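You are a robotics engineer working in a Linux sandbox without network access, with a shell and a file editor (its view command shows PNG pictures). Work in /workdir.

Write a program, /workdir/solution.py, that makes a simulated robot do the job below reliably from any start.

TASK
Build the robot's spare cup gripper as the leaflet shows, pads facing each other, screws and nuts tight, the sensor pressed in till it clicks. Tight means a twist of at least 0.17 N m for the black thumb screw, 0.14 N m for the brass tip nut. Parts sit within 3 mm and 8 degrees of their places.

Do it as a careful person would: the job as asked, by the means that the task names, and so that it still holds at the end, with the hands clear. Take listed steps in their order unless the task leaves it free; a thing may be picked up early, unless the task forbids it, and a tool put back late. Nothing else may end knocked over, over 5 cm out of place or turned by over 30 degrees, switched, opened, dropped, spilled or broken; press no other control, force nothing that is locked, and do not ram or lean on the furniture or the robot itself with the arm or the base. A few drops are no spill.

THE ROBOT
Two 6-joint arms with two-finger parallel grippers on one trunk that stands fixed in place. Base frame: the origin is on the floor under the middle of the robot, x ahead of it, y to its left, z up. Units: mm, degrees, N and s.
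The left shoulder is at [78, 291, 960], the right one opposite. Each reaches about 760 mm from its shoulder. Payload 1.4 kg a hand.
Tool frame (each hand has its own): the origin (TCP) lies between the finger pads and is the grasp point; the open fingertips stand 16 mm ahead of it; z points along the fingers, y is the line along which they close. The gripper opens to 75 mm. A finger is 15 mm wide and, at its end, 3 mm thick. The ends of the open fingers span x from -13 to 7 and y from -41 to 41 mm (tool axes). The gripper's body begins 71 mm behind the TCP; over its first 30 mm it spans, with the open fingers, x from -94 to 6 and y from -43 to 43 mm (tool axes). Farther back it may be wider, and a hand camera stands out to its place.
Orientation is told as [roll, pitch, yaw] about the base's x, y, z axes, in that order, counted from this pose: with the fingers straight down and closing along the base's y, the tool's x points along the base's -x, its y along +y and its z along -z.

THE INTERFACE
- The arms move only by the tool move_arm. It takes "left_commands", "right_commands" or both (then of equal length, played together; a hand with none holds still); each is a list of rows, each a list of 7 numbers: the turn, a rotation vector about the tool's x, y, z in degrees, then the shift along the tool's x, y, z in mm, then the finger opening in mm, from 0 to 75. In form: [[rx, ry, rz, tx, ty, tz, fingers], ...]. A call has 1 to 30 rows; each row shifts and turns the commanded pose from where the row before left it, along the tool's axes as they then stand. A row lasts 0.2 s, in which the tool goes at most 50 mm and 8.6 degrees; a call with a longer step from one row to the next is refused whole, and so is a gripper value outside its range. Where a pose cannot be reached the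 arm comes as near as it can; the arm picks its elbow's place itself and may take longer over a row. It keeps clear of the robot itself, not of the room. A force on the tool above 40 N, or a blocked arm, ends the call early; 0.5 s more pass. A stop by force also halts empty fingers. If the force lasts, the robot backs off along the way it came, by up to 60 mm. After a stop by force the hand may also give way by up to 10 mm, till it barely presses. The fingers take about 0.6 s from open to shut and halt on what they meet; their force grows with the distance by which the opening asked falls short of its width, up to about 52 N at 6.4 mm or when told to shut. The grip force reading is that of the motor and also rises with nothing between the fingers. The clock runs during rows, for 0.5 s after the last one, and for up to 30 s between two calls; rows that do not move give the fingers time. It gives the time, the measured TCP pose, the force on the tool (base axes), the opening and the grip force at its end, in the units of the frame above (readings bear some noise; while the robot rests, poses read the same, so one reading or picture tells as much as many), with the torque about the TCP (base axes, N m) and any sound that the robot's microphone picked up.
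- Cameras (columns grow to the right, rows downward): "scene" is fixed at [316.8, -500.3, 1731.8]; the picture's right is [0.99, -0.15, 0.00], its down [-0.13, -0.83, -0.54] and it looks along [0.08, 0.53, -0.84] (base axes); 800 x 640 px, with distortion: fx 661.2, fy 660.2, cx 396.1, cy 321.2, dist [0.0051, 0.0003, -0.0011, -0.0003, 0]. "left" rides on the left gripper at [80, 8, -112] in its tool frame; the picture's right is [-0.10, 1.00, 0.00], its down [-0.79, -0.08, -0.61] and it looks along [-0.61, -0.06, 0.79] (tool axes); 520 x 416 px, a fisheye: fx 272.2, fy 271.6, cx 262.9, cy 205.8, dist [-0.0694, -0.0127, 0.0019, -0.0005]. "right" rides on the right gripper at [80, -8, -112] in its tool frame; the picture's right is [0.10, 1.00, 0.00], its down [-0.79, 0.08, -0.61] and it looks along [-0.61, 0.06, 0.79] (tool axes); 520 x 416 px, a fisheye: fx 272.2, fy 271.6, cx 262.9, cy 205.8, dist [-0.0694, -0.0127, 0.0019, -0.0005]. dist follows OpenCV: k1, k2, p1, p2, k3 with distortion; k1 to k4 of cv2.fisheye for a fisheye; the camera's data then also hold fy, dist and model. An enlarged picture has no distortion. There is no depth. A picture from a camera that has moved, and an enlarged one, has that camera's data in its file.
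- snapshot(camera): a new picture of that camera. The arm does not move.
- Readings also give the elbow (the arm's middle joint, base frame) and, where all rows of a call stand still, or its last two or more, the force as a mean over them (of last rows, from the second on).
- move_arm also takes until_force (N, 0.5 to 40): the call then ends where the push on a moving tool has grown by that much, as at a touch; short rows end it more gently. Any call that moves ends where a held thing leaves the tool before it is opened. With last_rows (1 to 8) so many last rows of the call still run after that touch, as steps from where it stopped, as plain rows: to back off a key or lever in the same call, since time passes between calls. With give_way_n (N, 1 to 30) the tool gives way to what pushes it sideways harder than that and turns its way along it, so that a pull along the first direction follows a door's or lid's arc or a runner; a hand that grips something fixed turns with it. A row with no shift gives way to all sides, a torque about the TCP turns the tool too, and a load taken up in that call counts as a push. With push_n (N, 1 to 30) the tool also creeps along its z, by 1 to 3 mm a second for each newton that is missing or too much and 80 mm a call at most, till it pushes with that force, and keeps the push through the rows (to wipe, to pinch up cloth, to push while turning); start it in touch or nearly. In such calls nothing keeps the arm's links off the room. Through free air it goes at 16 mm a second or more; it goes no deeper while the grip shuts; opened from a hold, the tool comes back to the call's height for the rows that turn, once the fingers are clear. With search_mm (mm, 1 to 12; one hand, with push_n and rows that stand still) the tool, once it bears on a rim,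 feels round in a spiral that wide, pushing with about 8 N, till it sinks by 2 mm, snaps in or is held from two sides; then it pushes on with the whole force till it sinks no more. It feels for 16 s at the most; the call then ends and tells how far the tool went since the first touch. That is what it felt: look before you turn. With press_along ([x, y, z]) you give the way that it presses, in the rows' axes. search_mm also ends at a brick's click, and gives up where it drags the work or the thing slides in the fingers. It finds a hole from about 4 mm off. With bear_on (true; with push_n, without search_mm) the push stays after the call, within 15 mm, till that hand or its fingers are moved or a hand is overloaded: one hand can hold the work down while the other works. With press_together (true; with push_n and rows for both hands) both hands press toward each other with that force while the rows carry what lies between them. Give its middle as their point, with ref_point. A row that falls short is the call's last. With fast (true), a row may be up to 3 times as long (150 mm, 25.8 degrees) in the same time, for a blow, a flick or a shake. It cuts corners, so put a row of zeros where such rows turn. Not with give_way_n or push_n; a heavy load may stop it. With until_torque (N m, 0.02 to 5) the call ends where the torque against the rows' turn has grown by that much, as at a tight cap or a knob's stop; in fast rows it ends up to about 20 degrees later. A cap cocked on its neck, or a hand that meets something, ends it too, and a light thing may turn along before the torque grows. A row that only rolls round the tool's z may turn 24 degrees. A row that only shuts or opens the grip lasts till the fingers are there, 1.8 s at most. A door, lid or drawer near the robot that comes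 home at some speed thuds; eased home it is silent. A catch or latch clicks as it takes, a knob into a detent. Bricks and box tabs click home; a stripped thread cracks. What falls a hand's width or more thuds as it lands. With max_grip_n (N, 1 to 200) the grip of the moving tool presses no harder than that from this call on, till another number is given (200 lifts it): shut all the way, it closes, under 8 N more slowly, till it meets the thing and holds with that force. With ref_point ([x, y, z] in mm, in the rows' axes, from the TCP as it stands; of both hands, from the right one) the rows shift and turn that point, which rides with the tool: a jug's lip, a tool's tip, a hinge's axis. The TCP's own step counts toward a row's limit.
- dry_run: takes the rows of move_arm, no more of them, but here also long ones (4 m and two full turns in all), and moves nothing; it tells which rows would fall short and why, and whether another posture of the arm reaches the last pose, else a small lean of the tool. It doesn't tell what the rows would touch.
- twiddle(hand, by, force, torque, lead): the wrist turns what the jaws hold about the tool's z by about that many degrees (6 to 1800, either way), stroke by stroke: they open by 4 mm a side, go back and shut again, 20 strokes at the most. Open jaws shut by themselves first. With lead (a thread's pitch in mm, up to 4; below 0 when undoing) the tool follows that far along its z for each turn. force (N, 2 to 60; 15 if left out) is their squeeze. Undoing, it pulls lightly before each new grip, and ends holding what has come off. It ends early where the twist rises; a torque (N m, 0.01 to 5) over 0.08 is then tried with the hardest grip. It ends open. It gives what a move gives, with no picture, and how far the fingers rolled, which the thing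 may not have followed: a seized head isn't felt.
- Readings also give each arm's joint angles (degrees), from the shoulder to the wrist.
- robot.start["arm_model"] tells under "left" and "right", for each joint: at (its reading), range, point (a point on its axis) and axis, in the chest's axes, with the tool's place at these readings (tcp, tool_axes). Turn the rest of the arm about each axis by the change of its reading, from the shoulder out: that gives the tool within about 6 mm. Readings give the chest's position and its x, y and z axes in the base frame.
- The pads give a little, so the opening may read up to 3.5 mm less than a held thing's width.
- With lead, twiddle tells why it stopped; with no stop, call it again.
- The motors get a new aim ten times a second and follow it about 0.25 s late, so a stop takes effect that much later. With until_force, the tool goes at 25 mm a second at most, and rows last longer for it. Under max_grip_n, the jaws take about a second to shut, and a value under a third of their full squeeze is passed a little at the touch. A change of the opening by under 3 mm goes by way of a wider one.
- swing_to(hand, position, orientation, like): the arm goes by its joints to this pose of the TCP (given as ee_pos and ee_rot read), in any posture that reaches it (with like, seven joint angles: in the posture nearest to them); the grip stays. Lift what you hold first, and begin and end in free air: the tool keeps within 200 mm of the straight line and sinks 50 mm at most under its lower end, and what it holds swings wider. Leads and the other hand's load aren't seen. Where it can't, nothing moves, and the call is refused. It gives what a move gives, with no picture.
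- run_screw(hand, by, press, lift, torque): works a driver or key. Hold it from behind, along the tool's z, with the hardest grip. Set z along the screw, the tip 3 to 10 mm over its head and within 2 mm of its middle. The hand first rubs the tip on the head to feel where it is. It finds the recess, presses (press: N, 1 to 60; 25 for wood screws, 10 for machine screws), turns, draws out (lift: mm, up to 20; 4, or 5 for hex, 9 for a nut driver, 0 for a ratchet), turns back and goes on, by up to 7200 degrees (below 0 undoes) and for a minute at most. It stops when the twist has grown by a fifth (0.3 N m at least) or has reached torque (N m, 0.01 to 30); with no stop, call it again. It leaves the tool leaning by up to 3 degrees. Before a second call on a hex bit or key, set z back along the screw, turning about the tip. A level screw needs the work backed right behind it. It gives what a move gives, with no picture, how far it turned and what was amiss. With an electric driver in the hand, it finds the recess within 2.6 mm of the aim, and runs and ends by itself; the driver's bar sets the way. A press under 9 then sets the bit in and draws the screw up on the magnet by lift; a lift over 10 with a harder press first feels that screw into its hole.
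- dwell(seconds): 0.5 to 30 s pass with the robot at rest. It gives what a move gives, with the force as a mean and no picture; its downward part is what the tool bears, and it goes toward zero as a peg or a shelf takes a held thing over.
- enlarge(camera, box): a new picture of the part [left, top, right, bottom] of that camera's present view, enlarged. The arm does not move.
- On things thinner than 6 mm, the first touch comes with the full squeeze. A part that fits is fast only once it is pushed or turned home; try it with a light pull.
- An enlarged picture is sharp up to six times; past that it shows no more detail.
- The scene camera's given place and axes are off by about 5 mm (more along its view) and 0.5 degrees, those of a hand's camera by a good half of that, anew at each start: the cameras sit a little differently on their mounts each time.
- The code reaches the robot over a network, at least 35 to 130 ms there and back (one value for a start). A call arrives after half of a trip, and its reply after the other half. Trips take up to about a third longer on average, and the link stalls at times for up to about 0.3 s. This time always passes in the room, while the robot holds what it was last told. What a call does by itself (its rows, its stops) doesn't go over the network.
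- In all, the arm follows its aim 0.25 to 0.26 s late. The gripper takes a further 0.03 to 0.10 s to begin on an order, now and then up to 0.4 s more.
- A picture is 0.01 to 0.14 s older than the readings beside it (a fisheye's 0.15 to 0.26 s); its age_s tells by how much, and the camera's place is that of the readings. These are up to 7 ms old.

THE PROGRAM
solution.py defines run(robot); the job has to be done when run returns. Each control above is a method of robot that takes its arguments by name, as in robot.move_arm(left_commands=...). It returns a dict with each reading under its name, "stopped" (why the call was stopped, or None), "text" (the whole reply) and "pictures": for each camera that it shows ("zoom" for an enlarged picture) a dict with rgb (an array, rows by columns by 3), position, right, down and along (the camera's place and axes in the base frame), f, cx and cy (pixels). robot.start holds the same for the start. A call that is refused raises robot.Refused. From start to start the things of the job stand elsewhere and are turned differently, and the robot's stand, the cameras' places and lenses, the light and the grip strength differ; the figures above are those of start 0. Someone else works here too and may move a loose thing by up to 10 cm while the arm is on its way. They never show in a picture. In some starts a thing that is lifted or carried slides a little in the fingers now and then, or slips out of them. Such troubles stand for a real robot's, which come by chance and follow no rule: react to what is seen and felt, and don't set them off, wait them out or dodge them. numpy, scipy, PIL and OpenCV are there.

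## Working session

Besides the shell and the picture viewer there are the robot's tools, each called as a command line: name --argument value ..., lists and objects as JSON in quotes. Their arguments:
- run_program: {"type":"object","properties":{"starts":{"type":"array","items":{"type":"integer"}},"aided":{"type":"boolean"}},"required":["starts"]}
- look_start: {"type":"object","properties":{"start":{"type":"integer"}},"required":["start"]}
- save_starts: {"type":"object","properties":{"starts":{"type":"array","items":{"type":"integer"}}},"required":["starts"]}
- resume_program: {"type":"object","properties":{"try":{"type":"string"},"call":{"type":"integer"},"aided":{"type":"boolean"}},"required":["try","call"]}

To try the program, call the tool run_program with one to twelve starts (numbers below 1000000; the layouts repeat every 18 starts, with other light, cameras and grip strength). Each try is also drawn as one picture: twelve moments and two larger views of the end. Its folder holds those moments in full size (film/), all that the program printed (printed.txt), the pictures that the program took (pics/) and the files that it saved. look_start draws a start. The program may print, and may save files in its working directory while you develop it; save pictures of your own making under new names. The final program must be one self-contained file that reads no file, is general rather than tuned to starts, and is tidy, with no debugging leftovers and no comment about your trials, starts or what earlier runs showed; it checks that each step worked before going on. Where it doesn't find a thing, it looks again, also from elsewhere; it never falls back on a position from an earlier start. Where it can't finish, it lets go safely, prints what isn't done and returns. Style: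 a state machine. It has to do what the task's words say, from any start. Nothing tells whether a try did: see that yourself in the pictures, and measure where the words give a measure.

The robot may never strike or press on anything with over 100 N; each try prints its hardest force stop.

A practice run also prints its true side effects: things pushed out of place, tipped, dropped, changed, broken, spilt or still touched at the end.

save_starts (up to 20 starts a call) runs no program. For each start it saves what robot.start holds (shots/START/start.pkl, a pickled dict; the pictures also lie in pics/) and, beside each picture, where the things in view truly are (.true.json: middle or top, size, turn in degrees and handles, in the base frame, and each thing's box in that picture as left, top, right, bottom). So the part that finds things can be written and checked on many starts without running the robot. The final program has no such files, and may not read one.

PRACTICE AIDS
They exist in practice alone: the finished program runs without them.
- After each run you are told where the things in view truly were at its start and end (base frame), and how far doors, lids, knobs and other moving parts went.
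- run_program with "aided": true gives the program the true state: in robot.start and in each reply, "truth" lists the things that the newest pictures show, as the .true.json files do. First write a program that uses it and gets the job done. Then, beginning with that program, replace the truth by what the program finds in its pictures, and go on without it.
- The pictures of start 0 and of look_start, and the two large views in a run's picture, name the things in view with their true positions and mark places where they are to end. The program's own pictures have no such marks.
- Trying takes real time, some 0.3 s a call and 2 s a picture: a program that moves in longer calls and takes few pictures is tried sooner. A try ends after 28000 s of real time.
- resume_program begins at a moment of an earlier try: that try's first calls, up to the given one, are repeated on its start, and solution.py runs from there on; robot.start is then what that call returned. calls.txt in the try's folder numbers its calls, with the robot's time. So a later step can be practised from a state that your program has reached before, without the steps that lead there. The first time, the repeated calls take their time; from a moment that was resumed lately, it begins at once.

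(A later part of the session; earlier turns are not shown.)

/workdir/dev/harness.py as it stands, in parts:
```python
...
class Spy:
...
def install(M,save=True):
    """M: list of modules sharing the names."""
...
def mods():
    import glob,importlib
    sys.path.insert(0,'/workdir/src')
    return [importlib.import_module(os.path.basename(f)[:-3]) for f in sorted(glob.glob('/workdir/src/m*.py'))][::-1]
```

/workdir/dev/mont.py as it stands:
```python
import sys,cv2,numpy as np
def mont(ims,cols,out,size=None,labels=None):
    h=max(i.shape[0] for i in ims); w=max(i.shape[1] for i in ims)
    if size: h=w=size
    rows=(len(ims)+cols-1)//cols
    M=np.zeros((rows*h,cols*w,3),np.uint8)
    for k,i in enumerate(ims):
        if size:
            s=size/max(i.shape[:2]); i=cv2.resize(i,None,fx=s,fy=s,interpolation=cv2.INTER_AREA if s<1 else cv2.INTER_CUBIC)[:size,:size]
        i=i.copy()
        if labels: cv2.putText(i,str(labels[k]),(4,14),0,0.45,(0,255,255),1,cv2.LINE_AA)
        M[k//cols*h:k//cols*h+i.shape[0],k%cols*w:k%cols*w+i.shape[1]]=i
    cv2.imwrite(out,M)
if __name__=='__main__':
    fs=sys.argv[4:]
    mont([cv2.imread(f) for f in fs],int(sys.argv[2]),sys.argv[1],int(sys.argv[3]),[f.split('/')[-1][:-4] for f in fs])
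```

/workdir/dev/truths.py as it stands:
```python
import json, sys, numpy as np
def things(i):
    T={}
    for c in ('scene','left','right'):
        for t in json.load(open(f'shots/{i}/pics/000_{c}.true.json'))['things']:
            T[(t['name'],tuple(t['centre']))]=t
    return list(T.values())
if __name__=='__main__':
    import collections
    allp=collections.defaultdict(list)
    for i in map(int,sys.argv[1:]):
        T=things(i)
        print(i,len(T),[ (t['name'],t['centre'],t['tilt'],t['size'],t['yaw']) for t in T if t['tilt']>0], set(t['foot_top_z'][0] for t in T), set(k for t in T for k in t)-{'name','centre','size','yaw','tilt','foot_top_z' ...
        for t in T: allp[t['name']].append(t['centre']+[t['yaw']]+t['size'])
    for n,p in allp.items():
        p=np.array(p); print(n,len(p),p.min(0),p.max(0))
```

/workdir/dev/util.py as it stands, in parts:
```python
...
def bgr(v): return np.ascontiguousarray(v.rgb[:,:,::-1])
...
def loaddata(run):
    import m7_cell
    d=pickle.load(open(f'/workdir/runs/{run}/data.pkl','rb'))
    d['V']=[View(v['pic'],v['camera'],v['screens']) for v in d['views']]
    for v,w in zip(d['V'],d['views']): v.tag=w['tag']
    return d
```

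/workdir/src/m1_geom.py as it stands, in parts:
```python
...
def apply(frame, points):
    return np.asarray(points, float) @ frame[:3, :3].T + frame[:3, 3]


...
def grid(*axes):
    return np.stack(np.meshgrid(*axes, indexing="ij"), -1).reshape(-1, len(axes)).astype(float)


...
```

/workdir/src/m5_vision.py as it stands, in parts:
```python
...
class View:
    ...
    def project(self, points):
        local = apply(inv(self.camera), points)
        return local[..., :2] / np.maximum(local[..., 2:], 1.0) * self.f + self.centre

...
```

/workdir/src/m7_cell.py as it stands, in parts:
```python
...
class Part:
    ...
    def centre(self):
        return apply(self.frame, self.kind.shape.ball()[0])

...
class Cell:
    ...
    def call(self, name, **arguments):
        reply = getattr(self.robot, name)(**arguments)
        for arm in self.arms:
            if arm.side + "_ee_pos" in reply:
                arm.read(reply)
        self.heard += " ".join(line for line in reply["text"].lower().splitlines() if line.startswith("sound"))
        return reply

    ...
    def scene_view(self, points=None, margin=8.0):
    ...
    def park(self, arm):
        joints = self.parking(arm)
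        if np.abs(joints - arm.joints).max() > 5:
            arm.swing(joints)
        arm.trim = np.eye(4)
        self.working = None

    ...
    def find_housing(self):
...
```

View /workdir/view/leaf.png

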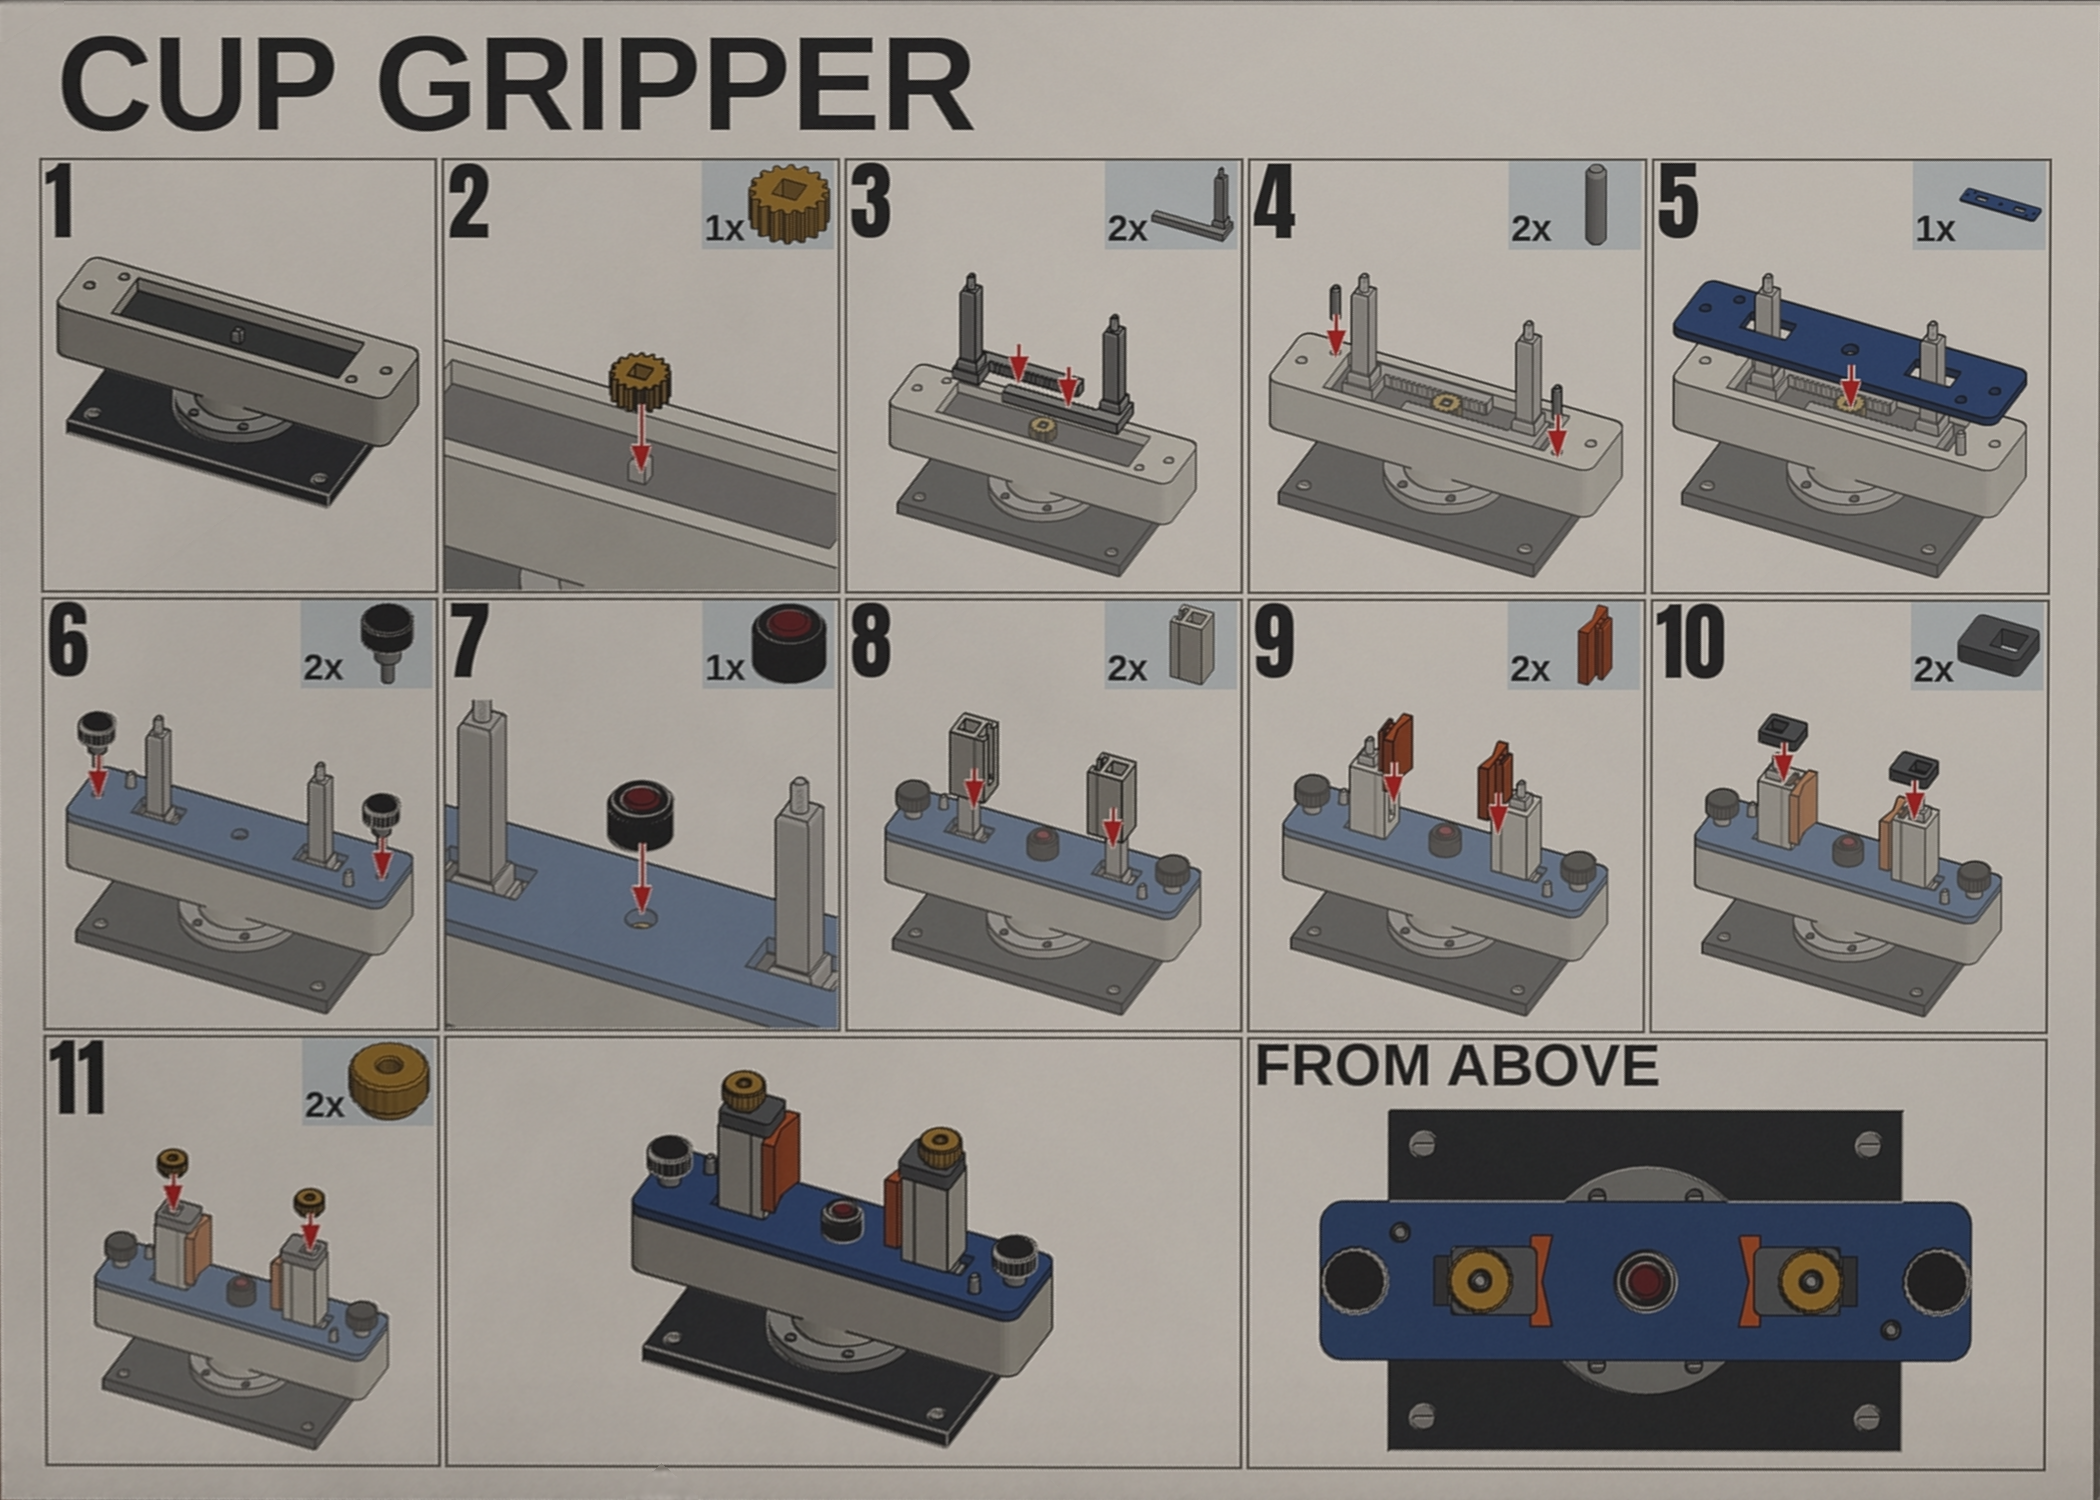

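View /workdir/start0/pics/000_scene.png

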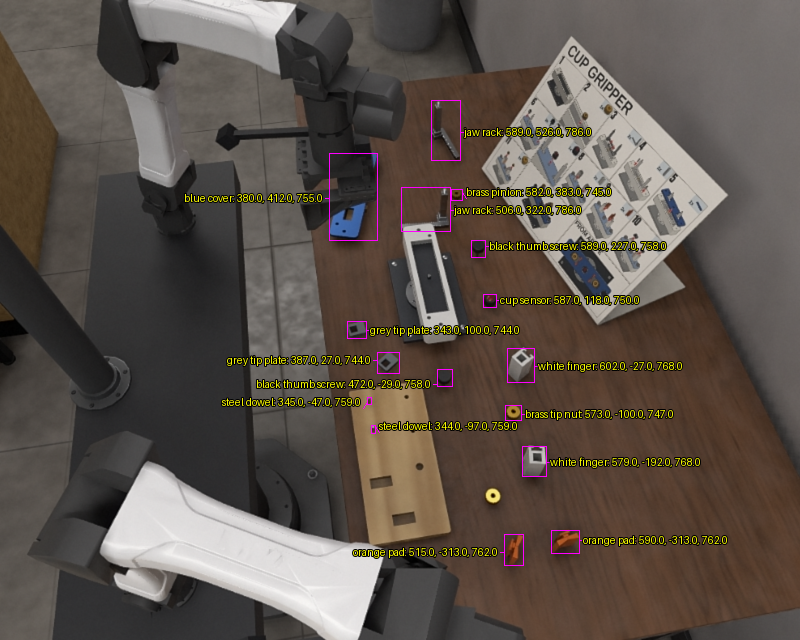

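```bash
cd /workdir && cat > dev/t0.py <<'E'
from util import *
ims=[];labs=[]
for run in ('010_start0','010_start16'):
    d=loaddata(run)
    for v in d['V']:
        ims.append(bgr(v)); labs.append(v.tag+' %d %d'%tuple(v.size))
print(len(ims))
mont(ims,7,'view/m.png',280,labs)
E
OMP_NUM_THREADS=1 python dev/t0.py; cat > dev/t1.py <<'E'
from util import *
from truths import things
for i in range(18):
    T=things(i)
    print(i,len(T),' '.join('%s(%d,%d,%d%s)'%(t['name'].split()[-1][:4],t['centre'][0],t['centre'][1],t['yaw'],'T%d'%t['tilt'] if t['tilt']>3 else '') for t in sorted(T,key=lambda t:t['name'])))
E
OMP_NUM_THREADS=1 python dev/t1.py
```

```text
38
0 16 scre(589,227,81) scre(472,-29,167) cove(380,412,-108) pini(582,383,159) nut(573,-100,-66) sens(587,118,-161) plat(343,100,-174) plat(387,27,-143) rack(506,322,-5) rack(589,526,101) pad(590,-313,102) pad(515,-313,151) dowe(345,-47,-90) dowe(344,-97,-90) fing(602,-27,-149) fing(579,-192,-102)
1 16 scre(491,-75,-46) scre(355,133,-96) cove(345,411,-93) pini(460,443,81) nut(470,28,33) sens(462,-280,-56) plat(505,470,-117) plat(558,-45,155) rack(593,238,-165) rack(356,181,-178) pad(505,-134,155) pad(419,-228,96) dowe(334,27,-90) dowe(334,-23,-90) fing(453,350,175) fing(558,-218,82)
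2 16 scre(517,-415,-157T180) scre(571,-96,166) cove(347,199,-93) pini(458,36,-81) nut(525,-464,2) sens(530,-305,153) plat(562,101,94) plat(382,38,142) rack(450,146,-19) rack(653,196,165) pad(590,-277,-109) pad(617,-217,-60) dowe(379,-346,-89) dowe(380,-396,-89) fing(538,-400,123) fing(391,-224,179)
3 16 scre(495,125,-146) scre(466,-145,87) cove(681,322,-143) pini(587,-91,-14) nut(433,-315,-44) sens(402,-153,-36) plat(406,23,-180) plat(537,-122,-13) rack(732,49,117) rack(575,194,148) pad(350,39,167) pad(436,-103,-38) dowe(305,-37,-132) dowe(271,-74,-132) fing(671,158,168) fing(421,-236,-67)
4 16 scre(400,128,144) scre(670,-134,-169) cove(457,537,-99) pini(591,427,164) nut(557,-303,-154) sens(559,-171,-90) plat(449,344,113) plat(574,-33,-64) rack(593,512,-103) rack(559,321,-42) pad(396,-288,46) pad(595,53,-14) dowe(380,3,-90) dowe(380,-47,-90) fing(357,289,-136) fing(337,152,38)
5 16 scre(490,-156,-19) scre(356,110,85) cove(365,403,-91) pini(450,341,179) nut(642,-285,64) sens(560,-199,-134) plat(329,17,-131) plat(431,-30,145) rack(619,160,-174) rack(573,280,97) pad(323,-397,121) pad(569,-76,166) dowe(360,-90,-90) dowe(360,-140,-90) fing(455,-352,17) fing(611,-230,-18)
6 16 scre(604,89,-67) scre(326,145,19) cove(432,418,-68) pini(381,57,77) nut(501,-40,-147) sens(301,-131,-98) plat(598,213,-19) plat(351,11,50) rack(477,235,14) rack(318,279,93) pad(582,-15,-3) pad(353,-367,33) dowe(365,-83,-88) dowe(367,-133,-88) fing(563,-290,-176) fing(608,-205,-45)
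7 16 scre(536,-274,-19) scre(598,-140,-173) cove(353,314,-84) pini(479,339,-66) nut(599,-328,2) sens(472,-320,-126) plat(353,148,-169) plat(517,-133,159) rack(489,198,82) rack(374,77,33) pad(392,-500,104) pad(471,-173,-167) dowe(342,-182,-93) dowe(340,-232,-93) fing(578,-24,-80) fing(589,-198,91)
8 16 scre(592,109,79) scre(568,-75,143) cove(362,454,-102) pini(334,235,113) nut(483,-4,153) sens(301,-91,-112) plat(400,281,63) plat(574,41,-60) rack(473,391,-57) rack(556,528,77) pad(338,127,129) pad(556,-133,-34) dowe(360,10,-90) dowe(360,-40,-90) fing(353,190,12) fing(572,179,-45)
9 16 scre(677,-314,-157) scre(400,-247,84) cove(434,460,-93) pini(422,52,18) nut(487,-337,151) sens(468,12,-179) plat(418,263,-135) plat(615,-50,100) rack(600,372,-132) rack(637,508,157) pad(400,168,91) pad(568,-179,-103T90) dowe(436,-69,-89) dowe(436,-119,-89) fing(692,-129,-100) fing(607,-182,168)
10 16 scre(328,-180,103) scre(515,-427,-95) cove(375,10,-93) pini(480,108,166) nut(530,-545,-9) sens(590,-251,69) plat(365,-245,-92) plat(586,-149,178) rack(501,-15,-99) rack(642,168,-98) pad(517,-682,24) pad(605,-537,-118) dowe(343,-381,-81) dowe(351,-430,-81) fing(352,-301,-29) fing(411,-707,-1)
11 16 scre(507,-145,30) scre(319,-219,-51) cove(354,245,-89) pini(601,164,-2) nut(529,-206,-103) sens(580,-371,45) plat(440,164,-108) plat(370,-72,-48) rack(514,238,-108) rack(484,429,-124) pad(491,-362,-40) pad(565,-134,142) dowe(360,-190,-90) dowe(360,-240,-90) fing(593,-49,127) fing(566,-263,-7)
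12 16 scre(486,-85,31) scre(553,-179,-15) cove(340,327,-93) pini(501,431,-17) nut(652,-224,109) sens(384,56,61) plat(635,-59,-69) plat(415,-36,171) rack(509,287,-177) rack(504,546,176) pad(564,-15,109) pad(373,-407,-42) dowe(342,-111,-85) dowe(346,-161,-85) fing(495,-285,-72) fing(502,-422,-85)
13 16 scre(596,-259,11) scre(351,110,-9) cove(358,389,-84) pini(412,237,-169) nut(465,-406,136) sens(307,-161,77) plat(619,136,83) plat(326,211,42) rack(508,238,-15) rack(466,370,-4) pad(586,-173,-73) pad(585,-320,-114) dowe(368,-111,-91) dowe(368,-161,-91) fing(555,-94,87) fing(585,-42,-146)
14 16 scre(585,320,-54) scre(651,338,101) cove(40,576,-51) pini(375,558,25) nut(484,361,-48) sens(559,403,53) plat(499,416,36) plat(263,336,22) rack(152,675,-91) rack(345,603,45) pad(569,255,23) pad(598,210,-143) dowe(326,227,-41) dowe(364,194,-41) fing(200,363,106) fing(495,259,-36)
15 16 scre(317,280,-70) scre(368,255,47) cove(391,436,-109) pini(567,134,22) nut(491,-281,-138) sens(375,66,-147T180) plat(571,-24,22) plat(344,155,39) rack(547,352,49) rack(598,503,154) pad(616,84,75) pad(570,34,-165) dowe(349,-12,-80) dowe(358,-62,-80) fing(466,-362,146) fing(516,-99,-148)
16 16 scre(698,90,161) scre(633,-99,-111) cove(673,280,-135) pini(550,159,81) nut(313,27,-9) sens(490,-111,174) plat(380,87,-20) plat(401,-11,96) rack(716,185,-139) rack(730,-30,-117) pad(531,-251,-151) pad(477,92,-8) dowe(332,-35,-135) dowe(297,-71,-135) fing(440,-328,143) fing(445,-171,-153)
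17 16 scre(623,235,-76) scre(641,-111,11) cove(424,412,-92) pini(500,291,-54) nut(638,-180,111) sens(390,-208,87) plat(357,304,129) plat(548,384,65) rack(359,432,-91) rack(586,310,158) pad(578,-264,-136) pad(526,-263,69) dowe(476,13,-93) dowe(473,-37,-93) fing(385,187,-141) fing(612,111,32)
```

View /workdir/view/m.png

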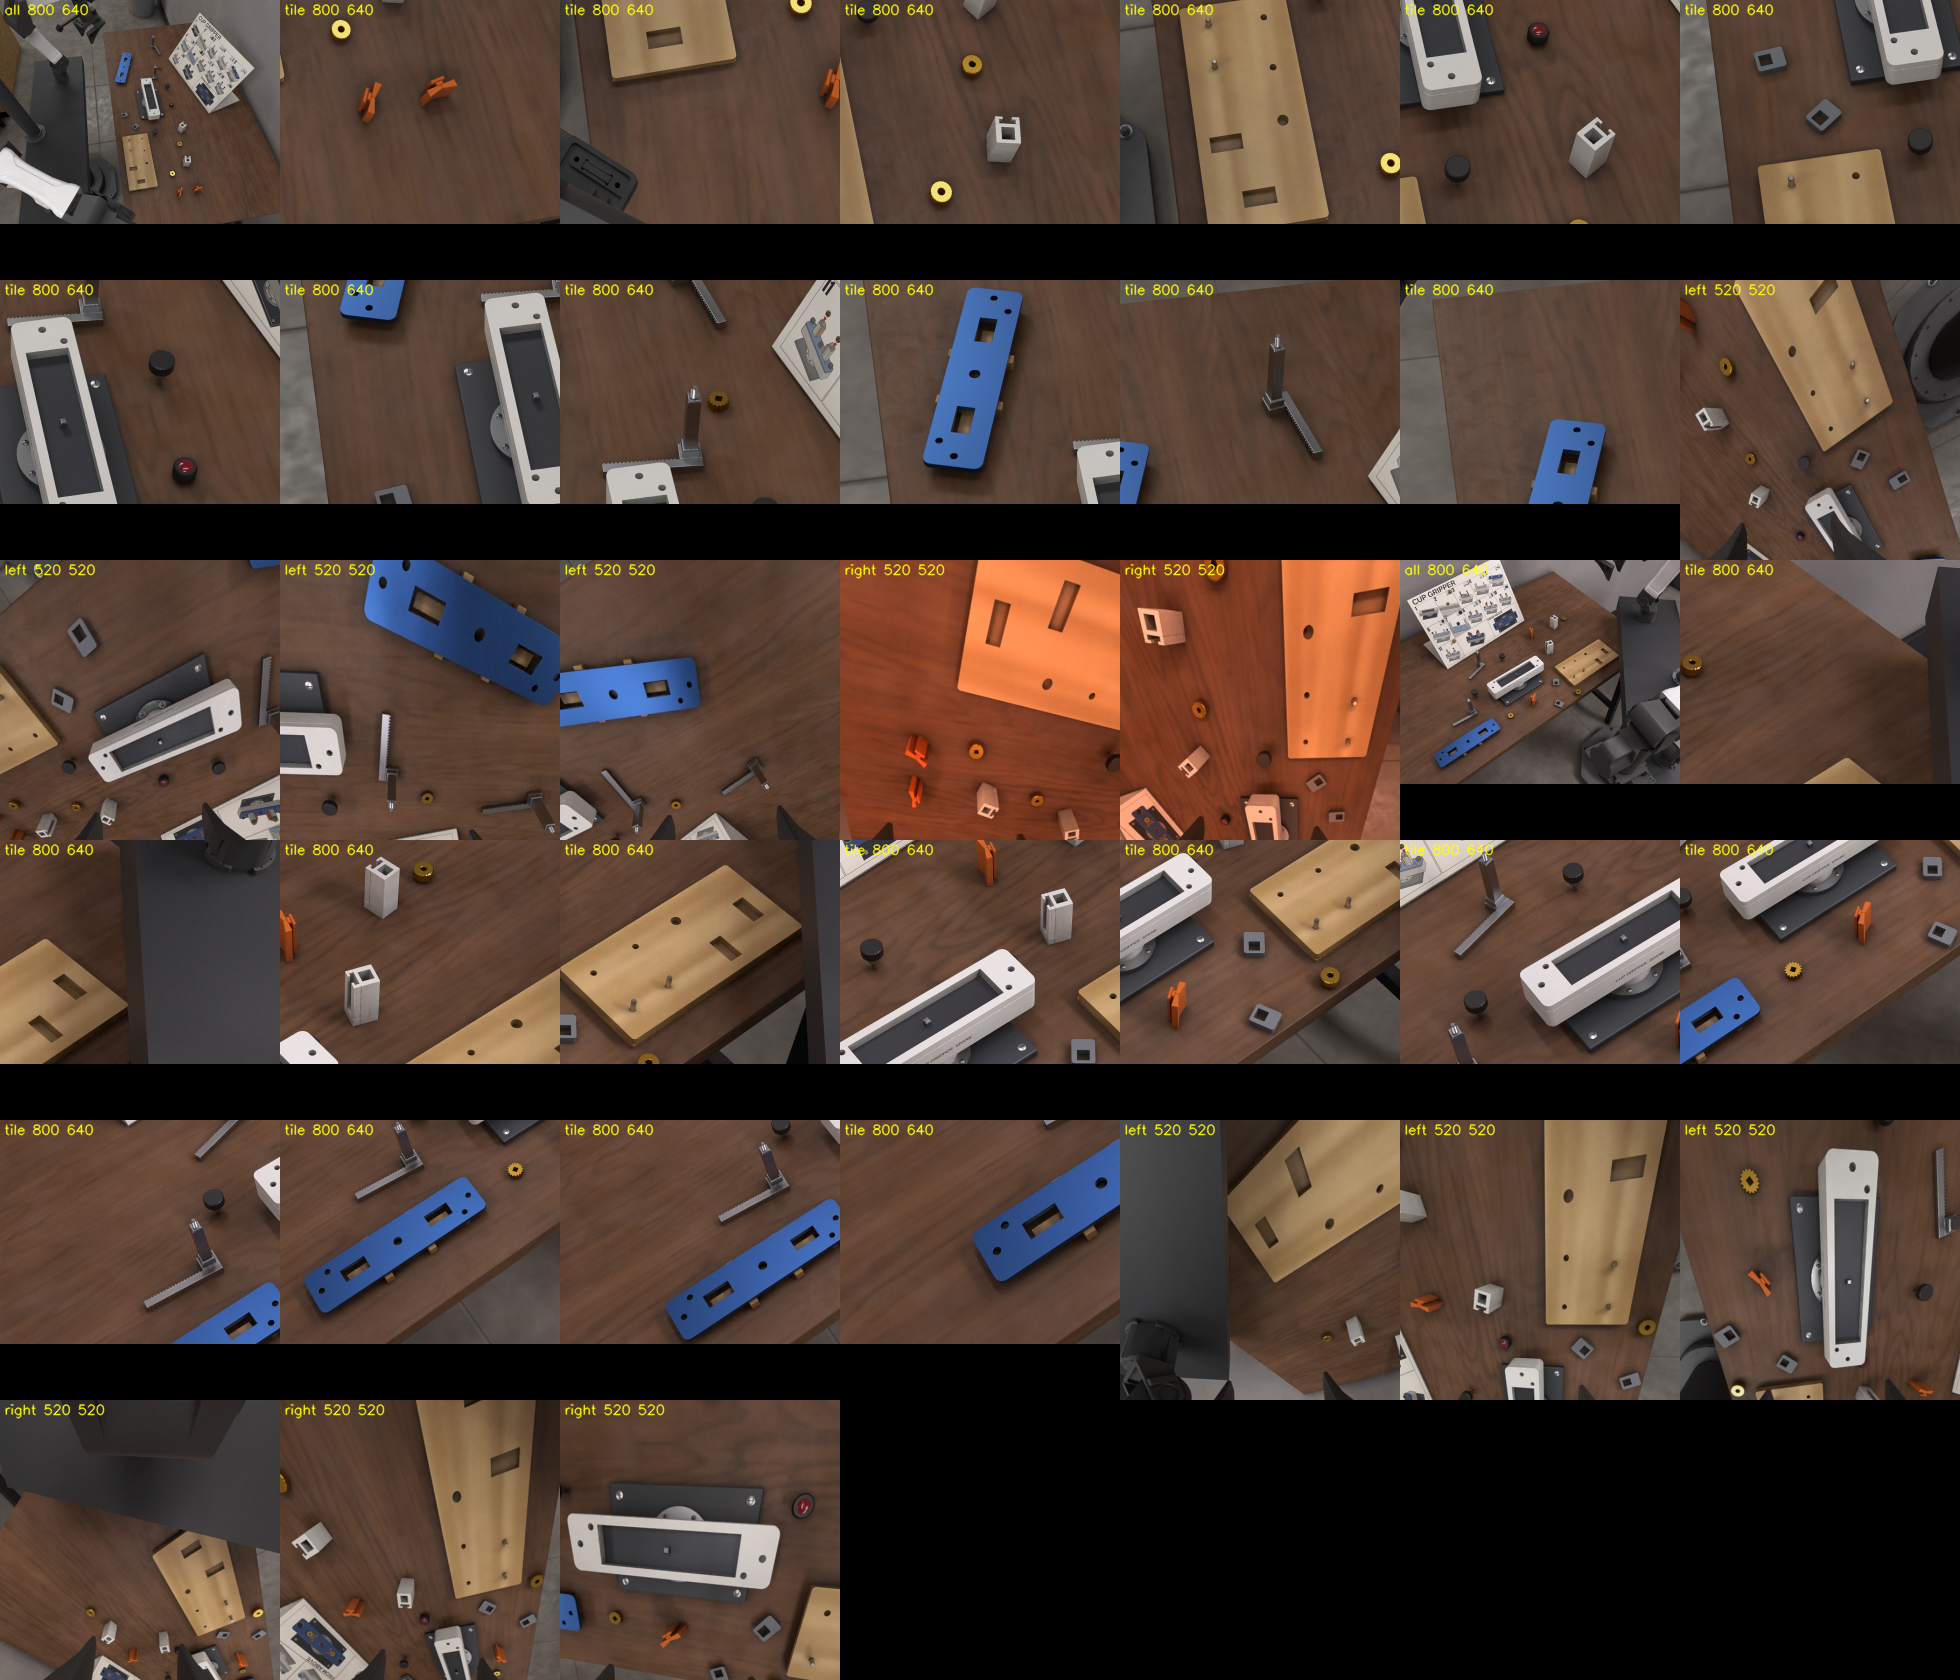

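```bash
cd /workdir && cp solution.py dev/sol_collect.py && cat > solution.py <<'E'
import sys; sys.path.insert(0,'/workdir/dev')
from harness import *
M=mods(); install(M); globals().update({k:v for k,v in vars(M[0]).items() if k[0]!='_'})
def run(robot):
    cell=Cell(Spy(robot)); data=dict(views=[])
    for arm in cell.arms: cell.park(arm)
    ok=cell.find_housing()
    if not ok: print('no housing'); return
    for arm in cell.arms: cell.park(arm)
    def keep(p,tag): data['views'].append(dict(tag=tag,pic=dict(rgb=p['rgb'],f=p['f'],cx=p['cx'],cy=p['cy'])))
    v=cell.scene_view(); keep(dict(rgb=v.rgb,f=v.f,cx=v.centre[0]+.5,cy=v.centre[1]+.5),'all')
    px=v.project(apply(cell.housing,grid(np.arange(-580,540,20),np.arange(-260,220,20),(-70,0))))
    for x in range(0,800-159,128):
        for y in (0,102,205,307,410,512):
            if ((px>(x+16,y+13))&(px<(x+144,y+115))).all(1).any():
                keep(cell.call('enlarge',camera='scene',box=[x,y,x+160,y+128])['pictures']['zoom'],'tile')
    st=dict(robot.start)
    data.update(housing=cell.housing,eye=cell.eye,start=st,last={k:w for k,w in cell.call('dwell',seconds=0.5).items() if k!='pictures'})
    pickle.dump(data,open('data.pkl','wb'))
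E
```

```text
(no output)
```

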